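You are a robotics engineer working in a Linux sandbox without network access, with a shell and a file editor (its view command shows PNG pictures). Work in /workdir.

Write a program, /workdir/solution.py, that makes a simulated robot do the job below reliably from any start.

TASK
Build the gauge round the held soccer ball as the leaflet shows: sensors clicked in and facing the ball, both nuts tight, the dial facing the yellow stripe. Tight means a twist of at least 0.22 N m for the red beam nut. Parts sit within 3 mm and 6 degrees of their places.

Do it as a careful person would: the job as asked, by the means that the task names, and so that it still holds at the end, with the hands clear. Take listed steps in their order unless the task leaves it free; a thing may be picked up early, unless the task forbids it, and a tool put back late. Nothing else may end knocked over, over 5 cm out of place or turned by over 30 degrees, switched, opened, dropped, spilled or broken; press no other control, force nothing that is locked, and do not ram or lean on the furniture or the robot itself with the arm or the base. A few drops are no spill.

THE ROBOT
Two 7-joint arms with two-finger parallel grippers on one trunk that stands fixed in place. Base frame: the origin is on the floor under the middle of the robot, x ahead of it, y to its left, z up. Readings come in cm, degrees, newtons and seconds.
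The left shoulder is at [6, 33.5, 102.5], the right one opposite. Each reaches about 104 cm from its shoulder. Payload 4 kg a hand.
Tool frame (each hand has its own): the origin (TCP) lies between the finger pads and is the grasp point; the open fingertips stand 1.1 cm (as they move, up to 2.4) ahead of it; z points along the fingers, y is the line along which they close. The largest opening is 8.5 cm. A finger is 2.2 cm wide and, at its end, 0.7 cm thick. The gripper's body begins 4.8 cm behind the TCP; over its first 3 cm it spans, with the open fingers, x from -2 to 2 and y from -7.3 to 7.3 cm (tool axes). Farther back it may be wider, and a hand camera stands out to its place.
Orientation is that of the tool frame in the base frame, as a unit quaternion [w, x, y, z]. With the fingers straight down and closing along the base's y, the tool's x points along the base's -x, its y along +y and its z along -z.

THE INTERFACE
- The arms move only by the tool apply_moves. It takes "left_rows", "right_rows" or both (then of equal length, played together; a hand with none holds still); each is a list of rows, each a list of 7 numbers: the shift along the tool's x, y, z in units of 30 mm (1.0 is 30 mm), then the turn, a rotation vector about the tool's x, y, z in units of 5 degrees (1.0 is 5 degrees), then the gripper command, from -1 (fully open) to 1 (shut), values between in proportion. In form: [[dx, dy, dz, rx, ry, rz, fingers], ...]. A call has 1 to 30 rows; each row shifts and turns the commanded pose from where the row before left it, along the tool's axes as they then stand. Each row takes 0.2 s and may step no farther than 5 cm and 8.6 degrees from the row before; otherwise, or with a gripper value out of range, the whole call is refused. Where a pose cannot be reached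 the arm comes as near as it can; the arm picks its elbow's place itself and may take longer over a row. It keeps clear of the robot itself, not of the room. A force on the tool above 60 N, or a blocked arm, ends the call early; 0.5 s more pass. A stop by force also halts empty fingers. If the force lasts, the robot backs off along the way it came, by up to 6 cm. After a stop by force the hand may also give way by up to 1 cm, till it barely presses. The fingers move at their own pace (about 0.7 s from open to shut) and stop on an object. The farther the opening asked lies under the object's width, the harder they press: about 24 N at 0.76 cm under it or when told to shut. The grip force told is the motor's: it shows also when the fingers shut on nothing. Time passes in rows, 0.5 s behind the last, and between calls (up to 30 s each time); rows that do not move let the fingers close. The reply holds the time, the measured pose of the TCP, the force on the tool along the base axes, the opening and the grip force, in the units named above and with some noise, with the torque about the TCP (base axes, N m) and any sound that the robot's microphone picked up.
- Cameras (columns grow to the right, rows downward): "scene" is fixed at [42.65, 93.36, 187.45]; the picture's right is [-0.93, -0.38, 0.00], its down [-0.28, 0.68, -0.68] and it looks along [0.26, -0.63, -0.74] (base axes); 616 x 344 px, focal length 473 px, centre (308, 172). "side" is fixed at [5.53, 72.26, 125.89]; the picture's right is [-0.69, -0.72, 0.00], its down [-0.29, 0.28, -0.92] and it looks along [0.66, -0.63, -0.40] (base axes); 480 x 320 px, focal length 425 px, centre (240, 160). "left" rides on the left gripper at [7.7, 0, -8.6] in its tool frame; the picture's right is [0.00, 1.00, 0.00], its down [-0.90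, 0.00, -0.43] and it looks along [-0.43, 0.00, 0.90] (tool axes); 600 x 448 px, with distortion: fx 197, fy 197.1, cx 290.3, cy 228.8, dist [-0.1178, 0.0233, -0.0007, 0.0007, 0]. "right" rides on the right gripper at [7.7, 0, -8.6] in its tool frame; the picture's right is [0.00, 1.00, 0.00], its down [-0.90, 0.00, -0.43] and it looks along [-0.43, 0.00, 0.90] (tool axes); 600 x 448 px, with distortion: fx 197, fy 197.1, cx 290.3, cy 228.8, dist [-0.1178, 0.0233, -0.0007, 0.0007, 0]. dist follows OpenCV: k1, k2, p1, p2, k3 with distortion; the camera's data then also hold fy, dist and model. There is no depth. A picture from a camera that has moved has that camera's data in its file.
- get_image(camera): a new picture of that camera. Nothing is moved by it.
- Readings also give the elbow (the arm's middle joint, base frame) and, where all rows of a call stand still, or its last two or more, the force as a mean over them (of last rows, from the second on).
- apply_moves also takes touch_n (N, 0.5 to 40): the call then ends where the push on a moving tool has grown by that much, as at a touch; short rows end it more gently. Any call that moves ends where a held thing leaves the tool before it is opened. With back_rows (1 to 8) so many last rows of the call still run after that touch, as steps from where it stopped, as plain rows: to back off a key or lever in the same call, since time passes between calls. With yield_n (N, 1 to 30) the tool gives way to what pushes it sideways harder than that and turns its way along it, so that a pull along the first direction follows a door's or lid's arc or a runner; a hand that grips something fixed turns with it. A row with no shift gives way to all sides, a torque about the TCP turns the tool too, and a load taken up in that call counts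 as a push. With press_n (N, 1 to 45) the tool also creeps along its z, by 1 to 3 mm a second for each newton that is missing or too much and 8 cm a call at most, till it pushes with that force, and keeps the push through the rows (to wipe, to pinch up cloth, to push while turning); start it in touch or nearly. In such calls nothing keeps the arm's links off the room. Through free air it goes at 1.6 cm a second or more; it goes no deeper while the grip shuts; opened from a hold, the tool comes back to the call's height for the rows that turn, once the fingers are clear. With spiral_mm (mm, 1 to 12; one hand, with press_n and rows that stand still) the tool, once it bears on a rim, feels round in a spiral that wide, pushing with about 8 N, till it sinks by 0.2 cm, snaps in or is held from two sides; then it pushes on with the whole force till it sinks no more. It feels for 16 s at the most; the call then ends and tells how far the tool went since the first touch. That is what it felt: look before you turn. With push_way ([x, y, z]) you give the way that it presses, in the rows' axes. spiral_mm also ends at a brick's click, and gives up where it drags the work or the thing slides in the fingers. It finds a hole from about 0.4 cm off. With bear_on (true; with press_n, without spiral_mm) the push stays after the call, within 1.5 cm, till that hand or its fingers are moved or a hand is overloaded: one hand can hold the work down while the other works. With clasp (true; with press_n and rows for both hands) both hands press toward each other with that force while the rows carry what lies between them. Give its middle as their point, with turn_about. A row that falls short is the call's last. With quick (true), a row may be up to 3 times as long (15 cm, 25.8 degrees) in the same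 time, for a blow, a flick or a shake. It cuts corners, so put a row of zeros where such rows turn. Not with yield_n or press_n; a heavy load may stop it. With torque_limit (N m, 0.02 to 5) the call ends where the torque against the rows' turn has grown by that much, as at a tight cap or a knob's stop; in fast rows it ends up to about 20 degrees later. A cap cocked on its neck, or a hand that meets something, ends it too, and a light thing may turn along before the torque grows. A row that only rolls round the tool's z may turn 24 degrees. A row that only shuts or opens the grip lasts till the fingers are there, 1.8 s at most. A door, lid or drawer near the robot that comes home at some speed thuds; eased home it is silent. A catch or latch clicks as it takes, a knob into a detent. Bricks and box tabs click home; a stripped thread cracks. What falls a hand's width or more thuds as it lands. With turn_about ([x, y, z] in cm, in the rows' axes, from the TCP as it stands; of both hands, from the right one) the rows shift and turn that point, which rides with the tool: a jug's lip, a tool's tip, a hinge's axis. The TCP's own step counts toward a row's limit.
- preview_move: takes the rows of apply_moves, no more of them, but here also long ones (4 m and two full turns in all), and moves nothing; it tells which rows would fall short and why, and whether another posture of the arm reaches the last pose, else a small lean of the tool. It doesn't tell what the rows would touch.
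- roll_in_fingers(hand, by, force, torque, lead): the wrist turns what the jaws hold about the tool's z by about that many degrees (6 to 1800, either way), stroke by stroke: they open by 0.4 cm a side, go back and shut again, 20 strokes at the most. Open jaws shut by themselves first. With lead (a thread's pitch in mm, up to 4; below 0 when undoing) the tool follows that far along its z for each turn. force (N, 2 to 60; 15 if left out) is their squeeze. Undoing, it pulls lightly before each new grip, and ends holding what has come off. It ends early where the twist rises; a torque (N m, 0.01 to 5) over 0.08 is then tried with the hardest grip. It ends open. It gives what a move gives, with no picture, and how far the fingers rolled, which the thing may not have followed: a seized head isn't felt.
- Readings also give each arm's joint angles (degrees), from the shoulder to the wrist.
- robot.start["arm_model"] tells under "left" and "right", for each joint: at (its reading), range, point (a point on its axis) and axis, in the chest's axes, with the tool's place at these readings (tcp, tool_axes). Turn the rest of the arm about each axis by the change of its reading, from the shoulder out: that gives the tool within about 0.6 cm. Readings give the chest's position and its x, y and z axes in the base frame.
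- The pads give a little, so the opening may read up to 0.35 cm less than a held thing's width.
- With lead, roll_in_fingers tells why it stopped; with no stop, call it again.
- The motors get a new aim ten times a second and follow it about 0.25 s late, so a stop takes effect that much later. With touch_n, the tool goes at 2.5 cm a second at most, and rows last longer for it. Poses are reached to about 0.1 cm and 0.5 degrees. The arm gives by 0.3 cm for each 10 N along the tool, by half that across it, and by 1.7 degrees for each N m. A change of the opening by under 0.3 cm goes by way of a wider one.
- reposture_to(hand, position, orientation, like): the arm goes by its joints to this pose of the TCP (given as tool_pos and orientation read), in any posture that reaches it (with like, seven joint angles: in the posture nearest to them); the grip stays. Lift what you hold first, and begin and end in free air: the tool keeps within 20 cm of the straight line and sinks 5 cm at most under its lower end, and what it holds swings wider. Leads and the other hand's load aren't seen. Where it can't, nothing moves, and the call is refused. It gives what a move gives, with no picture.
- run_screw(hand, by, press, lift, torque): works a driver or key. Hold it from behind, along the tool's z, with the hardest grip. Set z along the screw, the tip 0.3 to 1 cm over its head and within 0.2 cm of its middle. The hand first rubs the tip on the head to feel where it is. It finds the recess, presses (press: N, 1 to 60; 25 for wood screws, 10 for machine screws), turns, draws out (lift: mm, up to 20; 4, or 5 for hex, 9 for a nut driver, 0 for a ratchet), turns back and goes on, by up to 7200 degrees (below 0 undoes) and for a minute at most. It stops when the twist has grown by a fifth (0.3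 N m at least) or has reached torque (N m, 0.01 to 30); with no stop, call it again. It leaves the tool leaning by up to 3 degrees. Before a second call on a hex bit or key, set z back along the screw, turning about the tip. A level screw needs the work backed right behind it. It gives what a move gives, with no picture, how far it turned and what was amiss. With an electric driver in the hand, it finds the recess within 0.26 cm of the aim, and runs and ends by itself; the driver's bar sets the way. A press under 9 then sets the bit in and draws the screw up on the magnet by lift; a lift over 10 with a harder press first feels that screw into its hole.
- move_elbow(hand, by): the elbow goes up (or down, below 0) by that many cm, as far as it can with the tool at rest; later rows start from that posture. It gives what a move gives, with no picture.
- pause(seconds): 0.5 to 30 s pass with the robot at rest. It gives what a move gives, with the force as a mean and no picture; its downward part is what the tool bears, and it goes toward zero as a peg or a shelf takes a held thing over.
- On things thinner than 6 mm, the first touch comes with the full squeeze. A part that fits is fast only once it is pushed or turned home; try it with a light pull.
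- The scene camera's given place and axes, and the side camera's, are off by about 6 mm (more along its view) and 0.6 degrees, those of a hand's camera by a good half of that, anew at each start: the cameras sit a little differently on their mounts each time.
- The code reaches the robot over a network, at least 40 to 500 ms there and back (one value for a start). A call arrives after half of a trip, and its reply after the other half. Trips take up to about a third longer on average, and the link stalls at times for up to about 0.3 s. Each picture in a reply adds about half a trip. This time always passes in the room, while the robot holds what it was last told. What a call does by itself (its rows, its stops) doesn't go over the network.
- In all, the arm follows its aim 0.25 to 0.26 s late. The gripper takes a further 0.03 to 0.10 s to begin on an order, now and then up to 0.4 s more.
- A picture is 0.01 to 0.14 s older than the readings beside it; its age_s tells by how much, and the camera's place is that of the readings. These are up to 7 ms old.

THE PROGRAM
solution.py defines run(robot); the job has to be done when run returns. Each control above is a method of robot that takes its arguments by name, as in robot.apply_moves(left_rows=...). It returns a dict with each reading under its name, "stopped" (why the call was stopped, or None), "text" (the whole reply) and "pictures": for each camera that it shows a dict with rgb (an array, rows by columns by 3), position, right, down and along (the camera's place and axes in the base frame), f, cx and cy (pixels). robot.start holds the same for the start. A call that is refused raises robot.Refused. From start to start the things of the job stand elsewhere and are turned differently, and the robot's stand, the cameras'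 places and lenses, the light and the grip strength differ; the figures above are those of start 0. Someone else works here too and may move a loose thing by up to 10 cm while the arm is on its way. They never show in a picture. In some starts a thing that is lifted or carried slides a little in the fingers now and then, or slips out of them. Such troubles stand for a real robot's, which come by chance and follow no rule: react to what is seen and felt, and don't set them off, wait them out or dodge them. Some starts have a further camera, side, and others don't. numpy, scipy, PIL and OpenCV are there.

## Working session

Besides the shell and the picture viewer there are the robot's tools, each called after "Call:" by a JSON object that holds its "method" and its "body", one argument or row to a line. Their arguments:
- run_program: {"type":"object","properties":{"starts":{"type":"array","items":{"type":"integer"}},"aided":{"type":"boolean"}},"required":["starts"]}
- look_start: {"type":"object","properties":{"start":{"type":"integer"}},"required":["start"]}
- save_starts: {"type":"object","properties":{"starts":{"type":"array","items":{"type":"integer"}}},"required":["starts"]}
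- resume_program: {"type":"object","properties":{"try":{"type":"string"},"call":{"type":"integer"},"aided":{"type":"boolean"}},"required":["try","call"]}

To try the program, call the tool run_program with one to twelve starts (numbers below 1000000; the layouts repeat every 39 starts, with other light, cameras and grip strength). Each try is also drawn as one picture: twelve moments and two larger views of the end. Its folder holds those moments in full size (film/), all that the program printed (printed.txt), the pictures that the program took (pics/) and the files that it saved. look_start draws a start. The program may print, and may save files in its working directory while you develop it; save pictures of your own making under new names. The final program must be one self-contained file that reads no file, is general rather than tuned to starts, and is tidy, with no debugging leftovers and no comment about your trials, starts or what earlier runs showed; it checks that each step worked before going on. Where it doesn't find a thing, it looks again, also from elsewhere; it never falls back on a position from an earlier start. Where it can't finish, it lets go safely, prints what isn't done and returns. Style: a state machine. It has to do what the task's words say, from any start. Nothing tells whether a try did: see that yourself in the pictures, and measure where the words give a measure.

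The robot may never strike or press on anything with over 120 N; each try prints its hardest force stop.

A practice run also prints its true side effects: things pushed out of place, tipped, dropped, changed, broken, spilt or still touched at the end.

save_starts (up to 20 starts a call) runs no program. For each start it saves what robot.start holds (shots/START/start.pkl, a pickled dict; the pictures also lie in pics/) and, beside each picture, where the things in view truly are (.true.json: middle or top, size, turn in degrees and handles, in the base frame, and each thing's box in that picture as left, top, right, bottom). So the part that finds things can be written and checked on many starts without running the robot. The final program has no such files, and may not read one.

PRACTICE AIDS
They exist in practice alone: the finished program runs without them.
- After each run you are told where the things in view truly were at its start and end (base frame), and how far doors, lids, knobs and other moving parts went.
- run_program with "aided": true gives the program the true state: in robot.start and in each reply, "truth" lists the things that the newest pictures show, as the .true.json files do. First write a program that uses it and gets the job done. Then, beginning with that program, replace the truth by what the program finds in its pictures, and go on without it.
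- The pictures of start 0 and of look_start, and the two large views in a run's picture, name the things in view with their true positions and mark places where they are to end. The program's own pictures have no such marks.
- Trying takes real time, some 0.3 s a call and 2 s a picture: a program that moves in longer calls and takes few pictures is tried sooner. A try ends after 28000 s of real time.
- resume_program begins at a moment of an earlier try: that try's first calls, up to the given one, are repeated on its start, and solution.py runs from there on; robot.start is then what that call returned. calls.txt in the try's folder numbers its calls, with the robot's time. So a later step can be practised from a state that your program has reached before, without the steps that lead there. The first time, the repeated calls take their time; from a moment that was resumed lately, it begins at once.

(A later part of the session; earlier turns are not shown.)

```bash
cd /workdir && cat src/g_arm.py
```

```text
# --------------------------------------------------------------------------- driving an arm

GATES = {hand: [(40, 32 * sign, 112), (48, 28 * sign, 122), (38, 15 * sign, 118)]     # places in free air
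         for hand, sign in (("left", 1), ("right", -1))}


class Setback(Exception):
    """A step did not go as planned; the job takes stock and tries again."""


class NoWay(Setback):
    """An arm finds no clear way to a pose."""


class Arm:
    """One arm with its gripper and camera. aimed is the pose that the arm was last sent to."""

    def __init__(self, robot, hand, readings):
        self.robot, self.hand, self.readings = robot, hand, readings
        self.chain = Chain(robot.start, hand)
        self.lens = Lens(robot.start["pictures"][hand], self.tool)
        self.aimed, self.asked_opening = self.tool, WIDEST
        self.load = self.held = self.width = None   # the Part in the fingers, its pose in tool axes, its width there
        self.heard_snap = False

    def reading(self, name):
        return np.array(self.readings[f"{self.hand}_{name}"], float)

    @property
    def tool(self):
        w, x, y, z = self.reading("orientation")
        pose = shift(*self.reading("tool_pos"))
        pose[:3, :3] = Rotation.from_quat([x, y, z, w]).as_matrix()
        return pose

    @property
    def posture(self):
        return self.reading("joint angles")

    @property
    def opening(self):
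        return min(float(self.reading("gripper_width")), WIDEST)

    def grips(self, width):
        """Whether the fingers stand as far apart as they do on a part of this width."""
        return abs(self.opening - width + 0.1) < 0.35

    def twist(self, axis):
        """The torque on the tool about an upright axis through a point, in N m."""
        lever = (self.tool[:3, 3] - axis) / 100
        return (self.reading("wrist_torque") + np.cross(lever, self.reading("wrist_force")))[2]

    def balls(self):
        """The hand and its load as balls in tool axes."""
        if self.load is None:
            return gripper_balls(round(self.opening, 1))
        return loaded_balls(self.opening, self.load.kind, self.held)

    def bulk(self):
        """The whole arm as a few large balls in the base frame."""
        links = self.chain.links(self.chain.forward(self.posture[None])[1])[0]
        hand = np.array([[0, 0, -2, 8.5], [3, 0, -12, 9.5], [0, 0, -22, 6]])
        return np.r_[np.c_[links, np.full(len(links), LINK_RADIUS)], np.c_[carry(self.tool, hand[:, :3]), hand[:, 3]]]

    def call(self, control, **arguments):
        """Runs one control; tells why it stopped, or None."""
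        reply = getattr(self.robot, control)(**arguments)
        self.readings.update(reply)
        self.heard_snap |= "snap" in reply["text"] or "click" in reply["text"]
        LOG.call(self, control, arguments, reply)  # dev
        return reply["stopped"]

    def look(self):
        reply = self.robot.get_image(camera=self.hand)
        LOG.picture(self, reply["pictures"][self.hand], reply)  # dev
        return View(reply["pictures"][self.hand], self.lens, self.opening)

    def rows_to(self, tools, openings):
        steps = [inverse(a) @ b for a, b in zip([self.aimed, *tools], tools)]
        return {f"{self.hand}_rows": [[*(step[:3, 3] / 3).tolist(), *(rotation_vector(step) / 5).tolist(),
                                       float(np.clip(1 - 2 * opening / WIDEST, -1, 1))]
                                      for step, opening in zip(steps, openings)]}

    def can_follow(self, tools):
        """Asks the robot whether the arm reaches all along a path."""
        corners = [tools[i] for i in sorted(set(np.linspace(0, len(tools) - 1, 30).round().astype(int)))]
        try:
            reply = self.robot.preview_move(**self.rows_to(corners, [self.asked_opening] * len(corners)))
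        except self.robot.Refused:
            return False
        LOG.n += 1; LOG("  preview", reply["text"][:300])  # dev
        return "every row is in reach" in reply["text"]

    def play(self, tools, openings=None, **guards):
        """Sends the tool through poses, one row for each; tells why it stopped, or None."""
        openings = openings or [self.asked_opening] * len(tools)
        for first in range(0, len(tools), 30):
            path, self.asked_opening = tools[first:first + 30], openings[-1]
            stopped = self.call("apply_moves", **self.rows_to(path, openings[first:]), **guards)
            self.aimed = self.tool if stopped or "press_n" in guards else path[-1]
            if stopped:
                return stopped
        return None

    def glide(self, *tools, step=2.0, **guards):
        """Moves the tool in straight lines through poses."""
        return self.play(along([self.aimed, *tools], step)[1:], **guards)

    def fly(self, tools):
        """Plays poses through free air, where nothing should stop the arm."""
        stopped = self.play(tools)
        if stopped:
            raise Setback(stopped)
        distance, angle = apart(self.aimed, self.tool)
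        self.aimed = between(self.aimed, self.tool, 0.3 if distance < 0.3 and angle < 1 else 1)
        if distance > 1.5 or angle > 5:
            raise Setback(f"the {self.hand} arm fell short")

    def glide_freely(self, *tools, step=2.0):
        self.fly(along([self.aimed, *tools], step)[1:])

    def open_to(self, opening):
        return self.play([self.aimed], [opening])

    def pressing(self, force):
        """The arguments for a call that presses straight down."""
        return {"press_n": force, "push_way": (-self.aimed[2, :3]).tolist()}

    def back_out(self, room):
        """Draws the empty hand out of a tight place, straight along the clearest way."""
        self.aimed, balls = self.tool, self.balls()
        if room.tool_gaps(self.aimed[None], balls)[0] < ROOMY:
            back = -self.aimed[:3, 2]
            paths = [np.array([shift(*unit(way) * distance) @ self.aimed for distance in (1, 2.5, 4, 6, STAND_OFF)])
                     for way in (back, back + UP, UP, back - [2, 0, 0])]
            self.glide(max(paths, key=lambda path: np.minimum(room.tool_gaps(path, balls), 0.5).sum())[-1], touch_n=10)

    def try_way(self, goal, room, onward=(), most_strain=3.0):
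        """Goes to a tool pose if the arm can follow a clear way there and then onward."""
        for rows, strains in ways(self.chain, room, self.balls(), self.aimed, goal, self.posture[None], onward,
                                  self.load is not None):
            LOG("  strain", strains[0], most_strain)  # dev
            if strains[0] <= most_strain and self.can_follow([*rows, *onward]):
                DEV.predict(self, rows)  # dev
                self.fly(rows)
                DEV.compare(self)  # dev
                return True
        return False

    def swing(self, posture, cuts=3):
        """Goes straight in the joints to a posture, in shorter pieces if need be; tells whether it got there."""
        tool = self.chain.forward(posture[None])[0][0]
        x, y, z, w = Rotation.from_matrix(tool[:3, :3]).as_quat().tolist()
        try:
            stopped = self.call("reposture_to", hand=self.hand, position=tool[:3, 3].tolist(),
                                orientation=[w, x, y, z], like=posture.tolist())
        except self.robot.Refused:
            LOG("  refused", posture)  # dev
            return cuts > 0 and self.swing((self.posture + posture) / 2, cuts - 1) and self.swing(posture, cuts - 1)
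        self.aimed = self.tool
        if stopped:
            raise Setback(stopped)
        return True

    def try_swing(self, postures, room):
        """Changes to the first of some postures to which the way is clear."""
        for posture in postures:
            tools, points, _ = self.chain.forward(np.linspace(self.posture, posture, 40))
            gaps = np.minimum(room.tool_gaps(tools, self.balls()), room.gaps(self.chain.links(points), LINK_RADIUS))
            if (gaps > np.minimum(gaps[0] - 0.1 + 0.3 * np.arange(40), 2)).all():
                return self.swing(posture)
        return False

    def go_round(self, goal, postures, room, onward):
        """Draws back into free air, changes posture there and comes to the goal in one of the postures."""
        for gate in GATES[self.hand]:
            after = moved_to(goal, gate)
            rows = Way(self.chain, room, self.balls(), after, goal).rows()
            if rows is None:
                continue
            trail, strains = self.chain.trace(postures, [*rows[::-1], after])
            if not np.isfinite(strains).any():
                continue
            strains = self.chain.trace(trail[-1], [after, *rows, *onward], room)[1]
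            costs = strains + 0.05 * np.arange(len(strains)) + np.abs(trail[-1] - self.posture).max(1) / 300
            choices = trail[-1, np.argsort(costs)[:(costs < costs.min() + 1).sum()]]
            retreats = (moved_to(self.aimed, gate), raised(self.aimed, 8), raised(self.aimed, 18), shift(*gate) @ aim(0, 20))
            if len(choices) and (self.aimed[0, 3] < BENCH_FRONT and self.try_swing(choices, room) or
                                 any(self.try_way(pose, room) and self.try_swing(choices, room) for pose in retreats)):
                if self.can_follow([after, *rows, *onward]):
                    DEV.predict(self, rows)  # dev
                    self.fly([after, *rows])
                    DEV.compare(self)  # dev
                    return
        raise NoWay(f"the {self.hand} arm finds no way to its next place")

    def go(self, goal, room, onward=(), postures=None, strain=0.7):
        """Goes to a tool pose, in a posture in which it can go onward, as those given can."""
        distance, angle = apart(self.aimed, goal)
        if distance < 0.3 and angle < 1 and not len(onward):
            return
        if self.try_way(goal, room, onward, strain + 0.6):
            return
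        if postures is None:
            postures, strains = (value[0] for value in self.chain.rough_postures(goal[None]))
            postures = self.chain.follow(postures[np.argsort(strains)[:8]], goal, 5)[0]
        self.go_round(goal, postures, room, onward)
```

```bash
cd /workdir && cat src/e_grips.py src/f_model.py
```

```text
# --------------------------------------------------------------------------- ways to hold a part

def patch(x0, x1, z0, z1):
    """Sample points on the face that a pad may press on."""
    xs, zs = (np.linspace(a + 0.1, b - 0.1, max(4, round((b - a) / 0.2))) for a, b in ((x0, x1), (z0, z1)))
    return np.array(list(itertools.product(xs, zs)))


def bargains(costs, drawbacks):
    """Those choices that are clearly cheaper than all with a smaller drawback."""
    chosen, least = set(), np.inf
    for i in np.lexsort((costs, np.round(drawbacks / 0.08))):
        if costs[i] < least - 0.07:
            chosen.add(i)
            least = costs[i]
    return chosen


def grips_across(frame, width, face, step=10):
    """Tool poses that close along the frame's y on a face in its x-z plane, each with a cost.

    A grip is the cheaper the wider its contact and the nearer that lies to the face's middle.
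    Dearer ones are kept where they reach less far in or less far down.
    """
    middle, size = face.mean(0), np.ptp(face, axis=0) / 2 + 0.1
    depths, offsets = np.array(list(itertools.product(np.geomspace(0.7, 3.7, 16), np.arange(-1.6, 1.7, 0.2)))).T
    grips = []
    for angle in range(0, 360, step):
        axes = turn(y=angle)
        side, ahead = ((face - middle) @ axes[::2, :3:2][:2]).T
        tips = ahead.min() + depths
        touched = (np.abs(side - offsets[:, None]) < 1.0) & (ahead < tips[:, None] - 0.15)
        share = touched / np.maximum(touched.sum(1, keepdims=True), 1)
        centre = share @ face
        spread = np.sqrt(np.maximum(share @ (face ** 2).sum(1) - (centre ** 2).sum(1), 1e-3))
        costs = 0.8 / spread + np.abs(centre - middle) / size @ [1.2, 0.2] + 0.1 * np.abs(offsets)
        costs[costs > 3.2] = np.inf
        drop = -tips * axes[2, 2] - offsets * axes[2, 0]
        for i in bargains(costs, depths) | bargains(costs, drop):
            tool = frame @ shift(middle[0], 0, middle[1]) @ axes @ shift(offsets[i], 0, tips[i] - fingertip(width))
            grips += [(tool @ flip, width, costs[i]) for flip in spins(180)]
    return grips


class Kind:
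    """What there is to know about one sort of part.

    alike are the poses that map it onto itself, and rests those in which it can lie on a bench at
    height 0. Over its seat it is first held at the height hover; rim and home are those of the
    seat's Site, and narrow are grips for a cramped seat.
    """

    def __init__(self, name, shape, colour, faces, alike, rests, hover, rim, home=0.35, narrow=()):
        self.name, self.shape, self.colour, self.narrow = name, shape, colour, narrow
        self.hover, self.rim, self.home = hover, rim, home
        self.coarse = np.random.default_rng(0).permutation(len(shape.points))[:160]
        self.spots = shape.points[self.coarse[:6]]
        self.extent = np.ptp(shape.points, axis=0)
        self.size = np.linalg.norm(self.extent)
        self.long = self.size > 20
        self.alike = np.array(alike)
        self.balls = shape.balls()
        self.middle = np.average(self.balls[:, :3], 0, self.balls[:, 3] ** 3)
        self.faces = faces
        self.rests = [self.laid(rest) for rest in rests]

    def laid(self, pose):
        """The pose moved so that the part's middle is over the origin and it touches height 0."""
        lowest = min((pose @ frame)[2, 3] - sum(self.extents(pose @ frame, half, is_round))
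                     for frame, half, is_round in self.shape.boxes)
        return shift(*-carry(pose, self.middle)[:2], -lowest) @ pose

    @staticmethod
    def extents(pose, half, is_round):
        drop = np.abs(pose[2, :3]) * half
        return (math.hypot(*drop[:2]), drop[2]) if is_round else drop

    def grips(self):
        """Tool poses in the part's axes, their widths and their costs."""
        grips = [*self.narrow] + [grip for face in self.faces for grip in grips_across(*face)]
        tools, widths, costs = (np.array(column) for column in zip(*grips))
        itself, clear = Room(self.shape.boxes, []), np.zeros(len(grips), bool)
        for width in set(widths):
            clear[widths == width] = itself.tool_gaps(tools[widths == width], gripper_balls(width + 1)) > 0.25
        return tools[clear], widths[clear], costs[clear]


AS_BUILT, ON_SIDE, ON_BACK, ON_FRONT, ON_HEAD = np.eye(4), turn(x=90), turn(y=-90), turn(y=90), turn(x=180)
ACROSS_X, ACROSS_Y = turn(z=90), np.eye(4)

# By an upper corner, which keeps the knuckles clear of the ball and the post.
CORNER_GRIPS = [(turn(z=side) @ shift(-0.9, 0, SENSOR_HEIGHT) @ aim(0, pitch, camera_up)
                 @ shift(offset if camera_up else -offset, 0, 1.3 - fingertip(2.4)), 2.4, 1.2 - offset)
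                for side in (90, -90) for pitch, offset in ((40, 0), (35, -0.15), (30, -0.3), (25, -0.45))
                for camera_up in (True, False)]

SPACER_RIM = POST_LENGTH - SOCKET_HEIGHT
CARRIER_RIM = SPACER_RIM - SPACER_HEIGHT

POST = Kind("post", post_shape(), "grey", [(ACROSS_Y, 3.0, patch(-1.5, 1.5, z - 2, z + 2)) for z in (12, 14)],
            spins(90), [ON_SIDE], SOCKET_HEIGHT + 3, SOCKET_HEIGHT, 1.0)
SPACER = Kind("spacer", spacer_shape(), "blue", [(ACROSS_Y, 4.0, patch(-2, 2, 0, 6))],
              spins(90), [AS_BUILT, ON_SIDE], SPACER_RIM + STUD_LENGTH + 1.3, SPACER_RIM)
CARRIER = Kind("carrier", carrier_shape(), "orange",
               [(ACROSS_Y, 4.4, patch(-2.2, 2.2, 0, 2.6)), (shift(z=1.3) @ ON_SIDE, 2.6, patch(1.6, 4.4, -1.4, 1.4), 30)],
               [AS_BUILT], [AS_BUILT, ON_BACK, ON_HEAD, ON_SIDE, ON_SIDE @ ON_HEAD],
               CARRIER_RIM + STUD_LENGTH + 1.3, CARRIER_RIM)
SENSOR = Kind("sensor", sensor_shape(), "black",
              [(ACROSS_X, 2.4, patch(-0.9, 0.9, 0, 3.2)), (ACROSS_Y, 1.8, patch(-1.2, 1.2, 0, 3.2))],
              [AS_BUILT], [ON_SIDE, ON_SIDE @ turn(z=180), ON_HEAD, ON_BACK, ON_FRONT],
              PEG_LENGTH + 0.45, PEG_LENGTH, 0.8, CORNER_GRIPS)
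BEAM = Kind("beam", beam_shape(), "grey", [(ACROSS_Y, 3.0, patch(-2, 2, 0, 1.6), 5)],
            spins(180), [AS_BUILT, ON_SIDE], STUD_LENGTH + 1.0, STUD_LENGTH, 0.5)
NUT = Kind("nut", nut_shape(), "red", [(ACROSS_Y, 3.4, patch(-0.5, 0.5, 0, 1.8))],
           spins(15), [AS_BUILT, ON_SIDE], STUD_LENGTH - BEAM_THICKNESS + 1.5, STUD_LENGTH - BEAM_THICKNESS, 0.97)
BUSH = Kind("bush", bush_shape(), "yellow", [(ACROSS_Y, 2.6, patch(-0.5, 0.5, -0.3, 0.7))],
            spins(15), [AS_BUILT, ON_HEAD, turn(x=70)], BUSH_SHANK + 1.5, BUSH_SHANK, 0.8)
DIAL = Kind("dial", dial_shape(), "black or white",
            [(ACROSS_Y, 5.6, patch(-1, 1, DIAL_MIDDLE - 0.6, DIAL_MIDDLE + 0.6)),
             (ACROSS_X, 2.0, patch(-1.8, 1.8, DIAL_MIDDLE - 1.8, DIAL_MIDDLE + 1.8))],
            [AS_BUILT], [ON_BACK, ON_FRONT], DIAL_STEM + 1.5, DIAL_STEM)


# --------------------------------------------------------------------------- planning a move

STAND_OFF = 8.0         # how far the open hand stands back from a part
LEAST_GAP = 0.1
SLACKS = (0.9, 0.5, 0.2)


def straight_up(height):
    return np.array([[0, 0, height]], float)


class Site:
    """Poses at which a part may be taken or left. lead are the shifts by which it gets free of them.

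    On its way down the part can bear on a rim at the height rim, and is in once it is under the
    height home. stroke is how far the hand must be able to turn it clockwise there. At a cramped
    site only the part's narrow grips will do, and they go with less than the usual clearance.
    """

    def __init__(self, poses, lead, room, rim=0.0, home=0.35, stroke=0, cramped=False):
        self.poses, self.lead, self.room = np.reshape(poses, (-1, 4, 4)), lead, room
        self.rim, self.home, self.stroke, self.cramped = rim, home, stroke, cramped

    def but(self, **changes):
        return Site(**{**vars(self), **changes})


class Stance:
    """How one arm holds a part at a site, and how its hand comes and goes.

    The open hand moves between tool and back, the loaded one between tool and top.
    """

    def __init__(self, site, part, grip, opening, way, cost):
        self.site, self.part, self.grip, self.opening, self.cost = site, part, grip, opening, cost
        self.tool = part @ grip
        self.back = shift(*way * STAND_OFF) @ self.tool
        self.lead = [shift(*offset) @ self.tool for offset in site.lead]
        self.top = self.lead[-1]
        self.postures = None

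    def path(self, loaded):
        """The tool's poses here, when the hand comes loaded or empty."""
        turned = [self.part @ turn(z=-angle) @ self.grip for angle in range(15, self.site.stroke + 1, 15)]
        return along([*self.lead[::-1], self.tool, *turned, *turned[::-1], self.tool, self.back] if loaded
                     else [self.back, self.tool, *self.lead], 4)

    def settle(self, chain, loaded):
        """Finds the postures in which the arm can arrive, easiest first; tells whether there are any."""
        path = self.path(loaded)
        postures, strains = (value[0] for value in chain.rough_postures(path[:1]))
        fair = np.isfinite(strains)
        if fair.any():
            trail, worst = chain.trace(postures[fair], path, self.site.room)
            total = worst + strains[fair]
            order = np.argsort(total)[:np.isfinite(total).sum()]
            if len(order):
                self.postures, self.last_postures, self.strain = trail[0, order], trail[-1, order], worst[order[0]]
        return self.postures is not None


def tight(gaps):
    return np.where(gaps > LEAST_GAP, 1.2 * ramp(gaps, 0.8, 0) ** 2 + 0.2 * ramp(gaps, ROOMY, 0), np.inf)


class Options:
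    """The cost of each wanted grip of a part, for each of its like poses, at one site with one arm."""

    def __init__(self, kind, site, chain, wanted=True, grips=None):
        self.kind, self.site = kind, site
        self.grips, widths, self.grip_costs = grips or kind.grips
        self.parts = (site.poses[:, None] @ kind.alike).reshape(-1, 4, 4)
        self.costs = np.full((len(self.grips), len(self.parts)), np.inf)
        self.openings, self.ways = np.zeros(self.costs.shape), np.zeros(self.costs.shape + (3,))
        wanted = wanted & (np.arange(len(widths)) < (len(kind.narrow) if site.cramped else np.inf))
        for width in set(widths[wanted]):
            rows, columns = np.nonzero(np.outer(wanted & (widths == width), np.ones(len(self.parts), bool)))
            self.rate(rows, columns, width, chain)
        self.costs = np.max([np.roll(self.costs, steps, 1) for steps in range(site.stroke // 15 + 1)], 0)

    def rate(self, rows, columns, width, chain):
        room, lead, leeway = self.site.room, self.site.lead, 0.4 * self.site.cramped
        tools, costs = self.parts[columns] @ self.grips[rows], np.zeros(len(rows))

        def keep(more):
            nonlocal rows, columns, tools, costs
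            fair = np.isfinite(more)
            rows, columns, tools, costs = rows[fair], columns[fair], tools[fair], (costs + more)[fair]
            return fair

        keep(0.5 * ramp(tools[:, 2, 0], 0, -0.5))      # the camera sees less from under the hand
        keep(self.site.stroke / 25 * np.hypot(*tools[:, :2, 2].T) ** 2)     # a leaning hand swings wide
        wrists = tools[:, :3, 3] - chain.hand * tools[:, :3, 2]
        reach = np.linalg.norm(wrists - chain.shoulder, axis=1)
        keep(np.where((reach < chain.upper + chain.fore) & (wrists[:, 2] > BENCH_TOP), 0, np.inf))
        for offset in (lead[-1], np.zeros(3)):
            keep(chain.rough_postures(shift(*offset) @ tools)[1].min(1, initial=np.inf) / 2)
        shut, gaps = gripper_balls(width), np.full(len(tools), ROOMY)
        for moved in along([np.eye(4)] + [shift(*offset) for offset in lead], 2.5):
            gaps = np.minimum(gaps, room.tool_gaps(moved @ tools, shut) + leeway)
            gaps = gaps[keep(np.where(gaps > LEAST_GAP, 0, np.inf))]
        best, openings, ways = np.full(len(tools), np.inf), np.zeros(len(tools)), np.zeros((len(tools), 3))
        for slack, upward in itertools.product(SLACKS, (0, 1, 8)):
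            opening, way = min(width + 2 * slack, WIDEST), unit(upward * UP - tools[:, :3, 2])
            reach = np.linalg.norm(tools[:, :3, 3] - chain.hand * tools[:, :3, 2] + STAND_OFF * way - chain.shoulder, axis=1)
            penalty = 0.25 / slack + 0.03 * min(upward, 3) + ramp(reach - chain.upper - chain.fore, -5, 0)
            trying = np.flatnonzero(best > tight(gaps) + penalty)
            least = gaps[trying]
            for distance in (0, 1.2, 2.5, 4, 6, STAND_OFF):
                moved = tools[trying]
                moved[:, :3, 3] += distance * way[trying]
                least = np.minimum(least, room.tool_gaps(moved, gripper_balls(opening)) + leeway)
                better = tight(least) + penalty[trying] < best[trying]
                trying, least = trying[better], least[better]
            best[trying], openings[trying], ways[trying] = tight(least) + penalty[trying], opening, way[trying]
        self.costs[rows, columns], self.openings[rows, columns], self.ways[rows, columns] = costs + best, openings, ways

    @property
    def least(self):
        return self.costs.min(1)

    def cheapest_grips(self, count):
        """The cheapest grips, at most two for each way of pointing the tool."""
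        totals, wanted = self.grip_costs + self.least, np.zeros(len(self.grips), bool)
        for row in np.argsort(totals)[:np.isfinite(totals).sum()]:
            same = np.abs(self.grips[wanted, :3, :3] - self.grips[row, :3, :3]).max((1, 2)) < 0.01
            wanted[row] = same.sum() < 2 and wanted.sum() < count
        return wanted

    def by_pose(self):
        """For each of the site's poses, the cost of each grip there."""
        return self.costs.reshape(len(self.grips), len(self.site.poses), -1).min(2).T

    def stances(self, row, most=3):
        for column in np.argsort(self.costs[row])[:most]:
            if np.isfinite(self.costs[row, column]):
                yield Stance(self.site, self.parts[column], self.grips[row], self.openings[row, column],
                             self.ways[row, column], self.costs[row, column])


class Move:
    """One arm takes a part with one grip from one stance to another."""

    def __init__(self, arm, part, width, take, leave, cost):
        self.arm, self.part, self.width, self.take, self.leave, self.cost = arm, part, width, take, leave, cost
        self.rows = self.postures = self.strain = None

    @property
    def path(self):
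        return [*self.take.path(False), *self.rows, *self.leave.path(True)]

    def resembles(self, other):
        distance, angle = apart(self.take.tool, other.take.tool)
        return self.arm is other.arm and distance < 1 and angle < 8

    def route(self):
        """Finds the way between the stances and the postures to begin in; tells whether there is one."""
        take, leave = self.take, self.leave
        balls = loaded_balls(self.width, self.part.kind, inverse(take.grip))
        for rows, strains in ways(self.arm.chain, take.site.room, balls, take.top, leave.top,
                                  take.last_postures, leave.path(True), loaded=True):
            strains = strains + 0.02 * np.arange(len(strains))
            if strains.min() < max(take.strain, leave.strain) + 1.0:
                order = np.argsort(strains)[:(strains < strains.min() + 0.5).sum()]
                self.rows, self.postures, self.strain = rows, take.postures[order], strains.min()
                return True
        return False


def loaded_balls(opening, kind, held):
    """The hand and the part in it as balls in tool axes."""
    return np.r_[gripper_balls(round(opening, 1)), np.c_[carry(held, kind.balls[:, :3]), kind.balls[:, 3]]]


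def moves_between(arm, part, source, target, tries=14):
    """The cheapest moves between the Options at two sites."""
    grips, widths, grip_costs = part.kind.grips
    totals, moves = grip_costs + source.least + target.least, []
    for _ in range(tries):
        row = totals.argmin()
        if not np.isfinite(totals[row]) or len({id(move.take) for move in moves}) >= 4:
            break
        totals[np.abs(grips[:, :3, :3] - grips[row, :3, :3]).max((1, 2)) < 0.01] = np.inf
        takes = [stance for stance in source.stances(row) if stance.settle(arm.chain, False)]
        leaves = [stance for stance in target.stances(row) if takes and stance.settle(arm.chain, True)]
        for take, leave in itertools.product(takes, leaves):
            turning = apart(take.top, leave.top)[1]
            cost = grip_costs[row] + take.cost + leave.cost + (take.strain + leave.strain) / 2 + turning / 200
            moves.append(Move(arm, part, widths[row], take, leave, cost))
    return moves


# --------------------------------------------------------------------------- what is where

BLOCK_TOP = BENCH_TOP + BLOCK_HEIGHT
SEARCH_ORDER = (BEAM, POST, SPACER, CARRIER, NUT, BUSH, DIAL, SENSOR)      # what is found masks later searches


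def in_block(pose):
    return lean(pose) < 15 and abs(pose[2, 3] - BLOCK_TOP) < 1


class Part:
    """One of the gauge's parts; its pose is None while it is held or not known."""

    def __init__(self, kind):
        self.kind, self.pose, self.last_seen = kind, None, None
        self.level = True       # whether it rests flat on something level
        self.fast = False       # whether it has clicked in or been tightened
        self.built = False
        self.hole = None        # where it stood in the block
        self.views = []         # those that show it where it now is

    @property
    def middle(self):
        return carry(self.pose, self.kind.middle)

    def freedom(self, pose):
        return lying(self.kind, pose) if self.level else propped(self.kind, pose, 0.5)

    def forget(self, place=None):
        self.last_seen = self.middle if place is None else place
        self.pose, self.views = None, []


class Bench:
    """What is known of the things on the bench."""

    def __init__(self, kinds):
        self.parts = [Part(kind) for kind in sorted(kinds, key=SEARCH_ORDER.index)]
        self.base = self.block = None

    @property
    def ball(self):
        return carry(self.base, BALL_HEIGHT * UP)

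    def things(self, without=None):
        """The boxes of all that is known on the bench."""
        boxes = placed(self.base, BASE.boxes) + ([] if self.block is None else placed(self.block, BLOCK.boxes))
        for part in self.parts:
            if part.pose is not None and part is not without:
                boxes += placed(part.pose, part.kind.shape.boxes)
        return boxes

    def room(self, without=None, balls=()):
        """What there is to keep clear of; the middle of the bench while the ball is not found."""
        if self.base is None:
            return Room(FURNITURE + [box(BENCH_FRONT + 8, BENCH_BACK, -30, 10, BENCH_TOP, BENCH_TOP + 28)], balls)
        return Room(FURNITURE + self.things(without), [[*self.ball, BALL_RADIUS], *balls])

    def search(self, views, part):
        return Search(views, part.kind, self.things(part), self.ball)

    def find(self, part, views):
        """Looks for a part in some views: first as it is delivered, then however it may have come to lie."""
        kind, search = part.kind, self.search(views, part)
        # The block and the plate stay in, since small parts may stand on them.
        search.leave_out([solid for solid in self.things(part) if solid[1].prod() < 50 or solid[2] or kind.long])
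        rests = [raised(rest, BENCH_TOP) for rest in kind.rests]
        if kind in (SENSOR, DIAL):
            rests.insert(0, shift(*-kind.middle[:2], BLOCK_TOP))
        match, part.level = search.anywhere(rests[:1]) if part.last_seen is None else None, True
        if not (match and match.sure):
            match = search.anywhere(rests + [raised(rest, PLATE_THICKNESS) for rest in rests])
            leaning = match and search.near(match.pose, propped(kind, match.pose, 2))
            DEV.found(part, match); DEV.found(part, leaning)  # dev
            if leaning and leaning.merit > match.merit + 0.08:
                match, part.level = leaning, False
        DEV.found(part, match)  # dev
        if match and match.sure:
            part.pose = match.pose
            self.place_block()

    def place_block(self):
        """The block stands under the dial, and runs from there to the sensors."""
        standing = {part.kind: part.pose for part in self.parts if part.pose is not None and in_block(part.pose)}
        if DIAL in standing:
            end = standing[DIAL] @ turn(z=-90)
            if SENSOR in standing:
                x, y, _ = end[:3, 3] - standing[SENSOR][:3, 3]
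                end = moved_to(turn(z=math.degrees(math.atan2(y, x))), end[:3, 3])
            self.block = end @ shift(-DIAL_HOLE)

    def review(self, view):
        """Forgets the loose parts that a view shows to be gone from their places; tells whether there are any."""
        near = [part for part in self.parts if part.pose is not None and not part.built
                and np.linalg.norm(part.middle - view.camera[:3, 3]) < 35]
        gone = [part for part in near if self.search([view], part).fit(part.pose, part.freedom(part.pose)).refuted]
        DEV.review(self, view, near)  # dev
        for part in gone:
            part.forget()
        return bool(gone)

    def free_places(self, part, rest):
        """Poses of one rest in which a part could be set down."""
        kind = part.kind
        yaws = spins(30)[:max(1, 12 // len(kind.alike)) if rest[2, 2] > 0.99 else 12]
        spots = itertools.product((68, 74) if kind.long else (58, 62, 68), range(-54, 40, 7))
        poses = np.array([shift(x, y, BENCH_TOP) @ yaw @ rest for x, y in spots for yaw in yaws])
        poses = poses[on_bench(carry(poses, kind.balls[:, :3]), 2).all(1)]
        return poses[Room([LEAFLET, *self.things(part)], [*self.ball, BALL_RADIUS]).tool_gaps(poses, kind.balls) > 1.5]
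```

```bash
cd /workdir && sed -n 1,300p src/h_job.py
```

```text
# --------------------------------------------------------------------------- the job

SIDES = {"right": -1, "left": 1}
OVERVIEWS = {"right": [shift(55, -45, 105) @ aim(0, 20), shift(50, -14, 100) @ aim(5, 22)],
             "left": [shift(55, 25, 105) @ aim(0, 20)]}
PARKING = {"right": shift(42, -42, 108) @ aim(0, 25), "left": shift(42, 38, 108) @ aim(0, 25)}
# Where a hand looks from: its place from the base's middle, its yaw and its pitch, for the left side.
CLOSE_LOOKS = [(-16, 17, 14, -10, 22), (-5, 28, 16, -55, 20), (7, 35, 19, 0, 20), (-16, 36, 19, 0, 15)]
FURTHER_LOOKS = [(-22, 0, 17, 0, 25), (10, 30, 20, -35, 40), (-8, 47, 22, -15, 25), (-18, 22, 30, 0, 20)]
LIFT = straight_up(5.0)     # how a part is taken off the bench
PECKS = [(0, 0), (-1, 0), (1, 0), (0, -1), (0, 1), (-1, -1), (1, 1), (-1, 1), (1, -1), (0, 0)]
STROKE = 105                # how far a nut is turned with one grip
NUT_TORQUE = 0.35           # N m
MOST_SETBACKS = 8           # in one step


class Step:
    """One part to be built in; seat is its place in the base's axes."""

    def __init__(self, name, kind, seat):
        self.name, self.kind, self.seat = name, kind, seat
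        self.done, self.detours = False, 0
        self.shunned = []       # moves that the arm could not begin


def leaflet():
    """The steps in the leaflet's order."""
    def pair(kind, height, reach=POST_REACH):
        return [Step(f"{side} {kind.name}", kind, shift(0, sign * reach, height) @ turn(z=-90 * sign))
                for side, sign in SIDES.items()]

    carriers, beam_top = SOCKET_HEIGHT + SPACER_HEIGHT, POST_LENGTH + BEAM_THICKNESS
    return [*pair(POST, 0), *pair(SPACER, SOCKET_HEIGHT), *pair(CARRIER, carriers),
            *pair(SENSOR, carriers + CARRIER_HEIGHT, POST_REACH - SENSOR_REACH),
            Step("beam", BEAM, shift(z=POST_LENGTH) @ turn(z=90)), *pair(NUT, beam_top),
            Step("bush", BUSH, shift(z=beam_top)), Step("dial", DIAL, shift(z=beam_top + FLANGE_HEIGHT))]


class Job:
    """A state machine: each state is a method that returns the next state, or None at the end.

    survey -> next_step -> plan -> approach -> pick -> bring -> put [-> screw] -> release [-> snap]
    -> inspect -> next_step ... -> finish. A Setback leads to recover, and from there to look_round,
    carry_on or next_step; too many of them lead to give_up.
    """

    def __init__(self, robot):
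        self.robot, readings = robot, dict(robot.start)
        self.arms = {hand: Arm(robot, hand, readings) for hand in SIDES}
        self.steps = leaflet()
        self.bench = Bench([step.kind for step in self.steps])
        self.step = self.part = self.arm = self.move = None
        self.final = False      # whether the move under way ends in the part's seat
        self.setbacks = 0

    def run(self):
        state = self.survey
        state = DEV.begin(self, state)  # dev
        while state:
            try:
                DEV.enter(self, state)  # dev
                state = state()
            except (Setback, self.robot.Refused) as trouble:
                print(f"{self.step.name if self.step else 'survey'}: {trouble}")
                LOG("SETBACK", trouble)  # dev
                self.setbacks += 1
                state = self.recover if self.setbacks <= MOST_SETBACKS else self.give_up

    # ----------------------------------------------------------------------- getting about

    def room(self, arm):
        """What one arm has to keep clear of, the other arm included."""
        return self.bench.room(balls=[ball for other in self.arms.values() if other is not arm for ball in other.bulk()])

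    def park(self, arm):
        if apart(arm.aimed, PARKING[arm.hand])[0] > 1:
            arm.go(PARKING[arm.hand], self.room(arm))

    def make_room_for(self, arm):
        for other in self.arms.values():
            if other is not arm:
                self.park(other)

    def look_from(self, arm, tool):
        arm.go(tool, self.room(arm))
        return arm.look()

    def lookouts(self, arm, looks):
        sign, middle = SIDES[arm.hand], shift(*self.bench.base[:3, 3])
        return [middle @ shift(x, sign * y, z) @ aim(sign * yaw, pitch) for x, y, z, yaw, pitch in looks]

    # ----------------------------------------------------------------------- seats

    @property
    def seat(self):
        return self.bench.base @ self.step.seat

    def loose_parts(self):
        """The parts that could serve for this step; one that is already on the seat is the only one."""
        loose = [part for part in self.bench.parts if part.kind is self.step.kind and not part.built and part.pose is not None]
        return [part for part in loose if self.on_seat(part)] or loose

    def on_seat(self, part):
        """Whether a part is in its seat or on the way into it."""
        x, y, z = part.middle - carry(self.seat, part.kind.middle)
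        return math.hypot(x, y) < 1.2 and -1 < z < part.kind.hover and lean(part.pose) < 20

    def is_home(self, part):
        if part.kind in (SENSOR, NUT):
            return part.fast and self.on_seat(part)
        x, y, z = part.middle - carry(self.seat, part.kind.middle)
        angle = lean(part.pose) if part.kind is BUSH else min(apart(part.pose @ like, self.seat)[1] for like in part.kind.alike)
        return math.hypot(x, y) < 0.6 and abs(z) < 0.4 and angle < 4.5

    def target(self, part):
        """The part's seat. The fingers hold a sensor and the bush too low to take them all the way home."""
        kind, room = part.kind, self.bench.room(part)
        if kind is SENSOR:
            side = np.sign(self.step.seat[1, 3])
            pose = self.seat @ shift(z=0.55) @ turn(y=-2) @ turn(z=-2 * side)      # leaning away from the ball
            lead = np.array([[0, 0, kind.hover - 0.55], [-2.5, -0.3 * side, 3.5]]) @ self.bench.base[:3, :3].T
            return Site(pose, lead, room, kind.rim, kind.home, cramped=True)
        short = 0.5 if kind is BUSH else 0
        return Site(raised(self.seat, short), straight_up(kind.hover - short), room, kind.rim, kind.home, STROKE * (kind is NUT))

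    def source(self, part, target):
        """Where a part is taken from. One that sits badly in its seat is drawn out the way it went in."""
        if not self.on_seat(part):
            return Site(part.pose, LIFT, target.room)
        out = max((part.pose - target.poses[0])[2, 3], 0)
        return target.but(poses=part.pose, lead=target.lead - out * UP)

    def stops(self, part):
        """Sites at which a part can be set down: a sensor's own hole in the block, and the bench."""
        room, hole = self.bench.room(part), part.pose if part.pose is not None and in_block(part.pose) else part.hole
        if part.kind is SENSOR and hole is not None:
            yield Site(hole @ spins(180), np.array([[0, 0, SENSOR.hover], [0, 0, 5]]), room, PEG_LENGTH)
        for rest in part.kind.rests:
            poses = self.bench.free_places(part, rest)
            if len(poses):
                yield Site(poses, LIFT, room)

    # ----------------------------------------------------------------------- states: finding things

    def survey(self):
        """Finds the base, with it how the two hand cameras really sit, and then the parts."""
        self.bench.base, views = None, []
        for hand, arm in self.arms.items():
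            aside = shift(*DICE.normal(0, min(self.setbacks, 2), 3))
            own = [self.look_from(arm, aside @ tool) for tool in OVERVIEWS[hand]]
            arm.lens.wood = wood_tint(own)
            views += own
        self.bench.base = find_stripe(views)
        if self.bench.base is None:
            raise Setback("the yellow stripe is not to be seen")
        for arm in self.arms.values():
            views += [self.look_from(arm, aside @ tool) for tool in self.lookouts(arm, CLOSE_LOOKS)]
            if arm.hand == "right":
                self.park(arm)
        base = calibrate(views, self.bench.base)
        if base is None:
            raise Setback("the base does not fit its pictures")
        self.bench.base, self.setbacks = base, 0
        for part in self.bench.parts:
            self.bench.find(part, views)
        return self.look_round

    def look_round(self):
        """Looks for the parts that are not known, from one place after another, the likeliest first."""
        bench = self.bench
        lost = [part for part in bench.parts if part.pose is None]
        if not lost:
            return self.next_step
        place = next((part.last_seen for part in lost if part.last_seen is not None), bench.ball)
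        lookouts = [(arm, tool) for arm in self.arms.values() for tool in self.lookouts(arm, CLOSE_LOOKS + FURTHER_LOOKS)]
        lookouts.sort(key=lambda lookout: np.linalg.norm((carry(lookout[1], np.array([5, 0, 5])) - place)[:2]))
        lookouts.sort(key=lambda lookout, first=lookouts[0][0]: lookout[0] is not first)
        views = []
        for arm, tool in lookouts:
            if bench.room().tool_gaps(tool[None], gripper_balls(WIDEST))[0] < 2:
                continue
            self.make_room_for(arm)
            if arm.asked_opening < WIDEST:
                arm.open_to(WIDEST)
            try:
                views.append(self.look_from(arm, tool))
            except NoWay:
                continue
            if len(views) > 1:
                self.seek(lost, views[-4:])
            if all(part.pose is not None for part in lost):
                break
        return self.next_step

    def seek(self, parts, views):
        for part in parts:
            if part.pose is None and part is self.part and self.final and not self.step.done:
                match = self.bench.search(views, part).near(self.seat, propped(part.kind, self.seat))
                DEV.found(part, match)  # dev
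                if match.sure:
                    part.pose, part.level = match.pose, False
            if part.pose is None:
                self.bench.find(part, views)

    def next_step(self):
        self.step = next((step for step in self.steps if not step.done), None)
        if self.step is None:
            return self.finish
        parts = self.loose_parts()
        if not parts:
            self.setbacks += 2
            raise Setback("the part is not to be seen")
        if self.is_home(parts[0]):
            parts[0].built = self.step.done = True
            parts[0].pose, self.setbacks = self.seat, 0
            return self.next_step
        if parts[0] is self.part and self.part.kind is SENSOR and self.on_seat(self.part) and self.setbacks < 2:
            return self.snap
        return self.plan

    # ----------------------------------------------------------------------- states: planning

    def plan(self):
        """Chooses the part, the arm and the grip; a part is set down between where none will do."""
        for self.final, moves in self.choices():
            moves = [move for move in moves if not any(move.resembles(other) for other in self.step.shunned)]
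            moves.sort(key=lambda move: move.cost + 0.5 * self.setbacks * DICE.random())
            self.move = next((move for move in moves[:10] if move.route()), None)
            if self.move:
                self.part, self.arm = self.move.part, self.move.arm
                self.step.detours += not self.final
                LOG("plan", self.final, moves.index(self.move), self.arm.hand, self.move.cost, self.move.strain, desc(self.move.take.tool), self.move.take.opening, "->", desc(self.move.leave.tool), self.move.leave.opening)  # dev
                return self.approach
        self.step.shunned.clear()
        raise Setback("there is no way to take it to its place")

    def choices(self):
        """Lists of moves, from the plainest on, and whether they end in the seat."""
        parts = self.loose_parts()
        yield True, [move for part in parts for move in self.direct_moves(part)]
        for stops in zip(*map(self.stops, parts)) if self.step.detours < 6 else ():
            yield False, [move for part, stop in zip(parts, stops) for move in self.detours(part, stop)]

    def direct_moves(self, part):
        moves, site = [], self.target(part)
        for arm in self.arms.values():
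            target = Options(part.kind, site, arm.chain)
            source = Options(part.kind, self.source(part, site), arm.chain, np.isfinite(target.least))
            moves += moves_between(arm, part, source, target)
        for move in moves:
            move.cost += apart(part.pose, self.seat)[0] / 25
        return moves

    def detours(self, part, stop):
        """Moves to a place from which another grip or the other arm can take the part to its seat."""
        kind, target = part.kind, self.target(part)
        source, legs = self.source(part, target), {}
        for arm, site in itertools.product(self.arms.values(), (source, target)):
            there = Options(kind, site, arm.chain)
            here = Options(kind, stop, arm.chain, there.cheapest_grips(14))
            legs[arm, site] = there, (here.by_pose() + there.least + kind.grips[2]).min(1)
        places = stop.poses[:, :3, 3]
        way = np.linalg.norm(places - part.pose[:3, 3], axis=1) + np.linalg.norm(places - self.seat[:3, 3], axis=1)
        totals = [(legs[first, source][1][i] + legs[second, target][1][i] + way[i] / 40, first, second, i)
                  for first, second in itertools.product(self.arms.values(), repeat=2) for i in range(len(places))]
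        for _, first, second, i in sorted((total for total in totals if total[0] < np.inf), key=lambda total: total[0])[:8]:
            both = []
            for arm, site in ((first, source), (second, target)):
                there = legs[arm, site][0]
                here = Options(kind, stop.but(poses=stop.poses[i]), arm.chain, there.cheapest_grips(14))
                both.append(moves_between(arm, part, *((there, here) if site is source else (here, there))))
            if both[0] and any(move.route() for move in sorted(both[1], key=lambda move: move.cost)[:3]):
                for move in both[0]:
                    move.cost += min(onward.cost for onward in both[1]) + way[i] / 40
                return both[0]
        return []

    # ----------------------------------------------------------------------- states: moving a part

    def approach(self):
        """Brings the open hand before the part and looks whether all is still as planned."""
        arm, part, take = self.arm, self.part, self.move.take
        self.make_room_for(arm)
        arm.open_to(take.opening)
        try:
            arm.go(take.back, self.room(arm), self.move.path, self.move.postures, self.move.strain)
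        except NoWay:
            self.step.shunned.append(self.move)
            raise
        view = arm.look()
        search = self.bench.search([view], part)
        match = search.near(take.part, part.freedom(take.part))
        DEV.match("approach", match, take.part, part.kind)  # dev
        if not match.sure:
            part.forget()
        elif part.kind is DIAL and search.face_shows(match.pose) < -1:
            part.pose = match.pose @ turn(z=180)
            raise Setback("it faces the other way")
```

```bash
cd /workdir && sed -n 300,580p src/h_job.py
```

```text
            raise Setback("it faces the other way")
        else:
            part.pose = match.pose
            part.views.append(view)
        if self.bench.review(view) or part.pose is None:
            raise Setback("something has been moved")
        distance, angle = apart(part.pose @ take.grip, take.tool)
        if distance > 0.8 or angle > 6:
            raise Setback("it lies otherwise than planned for")
        return self.pick

    def pick(self):
        """Puts the fingers round the part, looks once more, and grips."""
        arm, part, take = self.arm, self.part, self.move.take
        tool = part.pose @ take.grip
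        if arm.glide(tool @ inverse(take.tool) @ take.back, tool, touch_n=6):
            part.forget()
            raise Setback("the fingers met something on their way to it")
        view, freedom = arm.look(), part.freedom(part.pose)
        DEV.match("alone", self.bench.search([view], part).fit(part.pose, freedom), part.pose, part.kind)  # dev
        if self.bench.search([view], part).fit(part.pose, freedom).refuted:
            part.forget()
            raise Setback("it is not between the fingers")
        DEV.match("between", self.bench.search([*part.views[-2:], view], part).fit(part.pose, freedom), part.pose, part.kind)  # dev
        part.pose = self.bench.search([*part.views[-2:], view], part).fit(part.pose, freedom).pose
        tool = part.pose @ take.grip
        if apart(arm.tool, tool)[0] > 0.15:
            arm.aimed = arm.tool
            arm.glide(tool, step=0.3, touch_n=6)
        arm.open_to(0)
        if not arm.grips(self.move.width):
            arm.open_to(take.opening)
            part.forget()
            raise Setback("the fingers did not close on it")
        if part.kind is NUT and self.on_seat(part):
            self.move.leave = take
        # The pads centre the part and square it up; what is left is a shift and a turn between them.
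        miss = inverse(arm.tool) @ tool
        arm.held = shift(miss[0, 3], 0, miss[2, 3]) @ turn(y=rotation_vector(miss)[1]) @ inverse(take.grip)
        if in_block(part.pose):
            part.hole = part.pose
        arm.load, arm.width, arm.heard_snap, part.pose, part.views = part, self.move.width, False, None, []
        return self.screw if self.move.leave is take else self.bring

    def bring(self):
        arm, take = self.arm, self.move.take
        lead = [shift(*offset) @ arm.aimed for offset in take.site.lead]
        lead[-1] = between(lead[-2] if len(lead) > 1 else arm.aimed, lead[-1], 0.85)
        arm.fly([*along([arm.aimed, *lead, take.top], 1.3)[1:], *self.move.rows])
        return self.put

    def check_hold(self):
        """Looks how the part sits in the fingers, and takes note if it has slid."""
        arm, kind = self.arm, self.part.kind
        if not arm.grips(arm.width):
            raise Setback("it has left the fingers")
        view = arm.look()
        search, pose = self.bench.search([view], self.part), view.tool @ arm.held
        for scale in (1, 3):
            match = search.near(pose, Freedom([0.3 * scale, 0.03, 0.3 * scale, 0.3, 4 * scale, 0.3],
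                                              inverse(arm.held)[:3, 3], view.tool))
            DEV.match("hold", match, pose, kind, view.tool)  # dev
            if match.sure:
                distance, angle = apart(view.tool, match.pose @ inverse(arm.held))
                if distance > 0.2 or angle > 1.5:
                    arm.held = inverse(view.tool) @ match.pose
                return

    def holding_at(self, offset):
        """The tool's pose that holds the part at a shift from where it is to be left."""
        return shift(*offset) @ self.move.leave.part @ inverse(self.arm.held)

    def height(self):
        """How far the held part is over its seat, or over the place where it is to be set down."""
        middle, goal = self.part.kind.middle, self.seat if self.final else self.move.leave.part
        return (carry(self.arm.tool @ self.arm.held, middle) - carry(goal, middle))[2]

    def lower(self):
        """Lowers the part straight down till it bears, slowly near the rim and near the end."""
        arm, site = self.arm, self.move.leave.site
        start = self.height()
        heights, end = [start], (site.poses[0] - self.seat)[2, 3] if site.cramped else -1.2
        while heights[-1] > end:
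            slow = abs(heights[-1] - site.rim) < 1.2 or heights[-1] < 1.2
            heights.append(max(heights[-1] - (0.2 if slow else 0.5), end))
        arm.play([raised(arm.aimed, height - start) for height in heights[1:]], touch_n=5)
        LOG("height", self.height())  # dev
        if not arm.grips(arm.width):
            raise Setback("it has left the fingers")

    def put(self):
        """Lowers the part into its place by touch; where it bears on the rim, tries a little to each side."""
        arm, site = self.arm, self.move.leave.site
        self.check_hold()
        distance, angle = apart(self.holding_at(site.lead[-1]), self.move.leave.top)
        if distance > 0.8 or angle > 5:
            return self.carry_on
        if arm.glide(*map(self.holding_at, site.lead[::-1]), step=1.0, **({"touch_n": 5} if site.cramped else {})):
            raise Setback("the hand met something over the place")
        arm.aimed = arm.tool
        if not site.rim:
            self.lower()
            return self.release
        inside, above = max(0.7 * site.rim, site.rim - 1.5, site.home), self.holding_at(site.lead[0])
        for x, y in np.array(PECKS) * (0.2 if self.part.kind is SENSOR else 0.3):
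            arm.glide_freely(raised(arm.aimed, min(0.8, (above - arm.aimed)[2, 3])), step=0.5)
            arm.glide_freely(moved_to(above, np.r_[above[:2, 3] + [x, y], arm.aimed[2, 3]]), step=0.5)
            self.lower()
            if self.height() < inside:
                break
        return self.sink

    def sink(self):
        """Takes the part the rest of the way home; where it sticks, feels round for the way on."""
        arm, kind, spirals = self.arm, self.part.kind, 0
        while self.height() > self.move.leave.site.home:
            before = self.height()
            self.lower()
            if self.height() > before - 0.15:
                if spirals == 2:
                    raise Setback("it does not go into its place")
                spirals += 1
                arm.play([arm.aimed] * 3, spiral_mm=5, **arm.pressing(6 if kind is SENSOR else 12))
                LOG("height", self.height())  # dev
        return self.screw if kind is NUT else self.release

    def screw(self):
        """Runs a nut down its stud, stroke by stroke, and tightens it."""
        arm, part, opening = self.arm, self.part, self.move.leave.opening
        axis, start = carry(arm.tool @ arm.held, part.kind.middle), raised(arm.tool, min(0.3 - self.height(), 0))
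        part.pose, part.level, arm.load = self.seat, False, None      # the stud keeps it from here on

        def turned(tool, angles):
            return [shift(*axis) @ turn(z=-angle) @ shift(*-axis) @ tool for angle in angles]

        def swing_back():
            angle = apart(start, arm.aimed)[1]
            rows = [arm.aimed, *turned(start, np.linspace(angle, 0, 2 + int(angle / 8))[1:])]
            arm.play(rows, [opening] * len(rows))
            arm.aimed = arm.tool

        def tighten():
            swing_back()
            arm.play([start, start], [opening, 0])
            for angle in range(3, STROKE, 3):
                arm.play(turned(start, [angle] * 3))
                LOG("tighten", angle, "twist", arm.twist(axis))  # dev
                if arm.twist(axis) > NUT_TORQUE:
                    return True
                if angle > 12 and arm.twist(axis) < 0.06:
                    return False
            return False

        arm.play(turned(arm.aimed, np.linspace(5, STROKE, 21)), torque_limit=0.25, **arm.pressing(5))
        for _ in range(40):
            swing_back()
            rows = [start, start, *turned(start, np.linspace(7.5, STROKE, 14))]
            stopped = arm.play(rows, [opening] + [arm.width - 0.45] * (len(rows) - 1), torque_limit=0.15)
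            _ % 4 == 0 and DEV.nut(self)  # dev
            if not arm.grips(arm.width):
                part.forget()
                raise Setback("it has left its stud")
            if stopped and tighten():
                part.fast = True
                swing_back()
                return self.release
        arm.open_to(opening)
        raise Setback("it does not get tight")

    def release(self):
        arm, part, leave = self.arm, self.part, self.move.leave
        tool = arm.tool
        arm.open_to(leave.opening)
        part.pose, part.level, arm.load = self.seat if self.final else leave.part, not self.final, None
        arm.glide_freely(shift(*(leave.back - leave.tool)[:3, 3]) @ tool, step=1.0 if leave.site.cramped else 2.0)
        return self.snap if leave.site.cramped else self.inspect

    def snap(self):
        """Presses a sensor home with the edge of the shut fingertips, till it clicks."""
        arm, side = self.arm, np.sign(self.step.seat[1, 3])
        camera_up = self.move.leave.tool[2, 0] > 0
        top = moved_to(self.bench.base, carry(self.seat, np.array([0.1, 0, SENSOR_HEIGHT])))
        tool = top @ aim(6 * side, 45, camera_up) @ shift(1.1 if camera_up else -1.1, 0, -fingertip(0))
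        self.make_room_for(arm)
        arm.open_to(0)
        arm.go(raised(tool, 2), self.room(arm))
        for force in (6, 12, 18):
            touched = arm.glide(raised(tool, -0.8), step=0.25, touch_n=force)
            height = (arm.tool - tool)[2, 3]
            LOG("snap", arm.heard_snap, height)  # dev
            arm.glide_freely(raised(tool, 2))
            self.part.fast = arm.heard_snap or bool(touched and force > 15 and abs(height) < 0.15)
            if self.part.fast:
                break
        arm.glide_freely(arm.aimed @ shift(z=-4))
        if not self.part.fast:
            self.part.forget()
            raise Setback("it does not click")
        return self.inspect

    def inspect(self):
        """Looks whether the part is where it was left."""
        part, view = self.part, self.arm.look()
        match = self.bench.search([view], part).near(part.pose, part.freedom(part.pose))
        DEV.match("inspect", match, part.pose, part.kind)  # dev
        if not match.sure:
            part.forget()
            raise Setback("it is not to be seen where it was left")
        part.pose, part.views = match.pose, [view]
        if self.final and not self.is_home(part):
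            raise Setback("it does not sit as it should")
        return self.next_step

    # ----------------------------------------------------------------------- states: mishaps and the end

    def free_hands(self):
        """Takes note of a lost load, and draws the empty hands out of tight places."""
        for arm in self.arms.values():
            if arm.load and not arm.grips(arm.width):
                arm.load.forget(arm.tool[:3, 3])
                arm.load = None
                if arm.opening > 0.3:
                    arm.open_to(arm.opening + 1)
            if not arm.load:
                arm.back_out(self.bench.room())

    def recover(self):
        self.free_hands()
        if self.step is None and not any(part.pose is not None for part in self.bench.parts):
            return self.survey
        return self.carry_on if self.arm and self.arm.load else self.look_round

    def carry_on(self):
        """With the part still in the fingers, finds a new way to its seat, or else to a free place."""
        arm, part, leave = self.arm, self.part, self.move.leave
        arm.aimed = arm.tool
        x, y, z = (arm.tool - self.holding_at(leave.site.lead[0]))[:3, 3]
        if math.hypot(x, y) < 1.5 and z < 0:
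            arm.glide_freely(raised(arm.aimed, -z), step=1.0)
        self.check_hold()
        seats = [(True, self.target(part))] if self.final and self.setbacks < 3 else []
        for final, site in seats + [(False, stop) for stop in self.stops(part) if self.setbacks < 4 or not stop.rim]:
            options = Options(part.kind, site, arm.chain, grips=(inverse(arm.held)[None], np.array([arm.width]), np.zeros(1)))
            options.costs += np.linalg.norm(options.parts[:, :3, 3] - arm.tool[:3, 3], axis=1) / 40
            for stance in options.stances(0, 6):
                if stance.settle(arm.chain, True):
                    arm.go(stance.top, self.room(arm), stance.path(True), stance.postures, stance.strain)
                    self.final, self.move.leave = final, stance
                    return self.put
        raise Setback("there is no place to put it")

    def give_up(self):
        """Sets down what is held, and ends."""
        try:
            self.free_hands()
            if self.arm and self.arm.load:
                self.carry_on()
                self.put()
                self.release()
        except (Setback, self.robot.Refused) as trouble:
            print(f"letting go: {trouble}")
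        return self.finish

    def finish(self):
        """Takes the hands away and tells what is left undone."""
        for arm in self.arms.values():
            try:
                self.park(arm)
            except (Setback, self.robot.Refused) as trouble:
                print(f"parking: {trouble}")
        undone = [step.name for step in self.steps if not step.done]
        print("Not done: " + ", ".join(undone) if undone else "The gauge is built.")


def run(robot):
    Job(robot).run()
```

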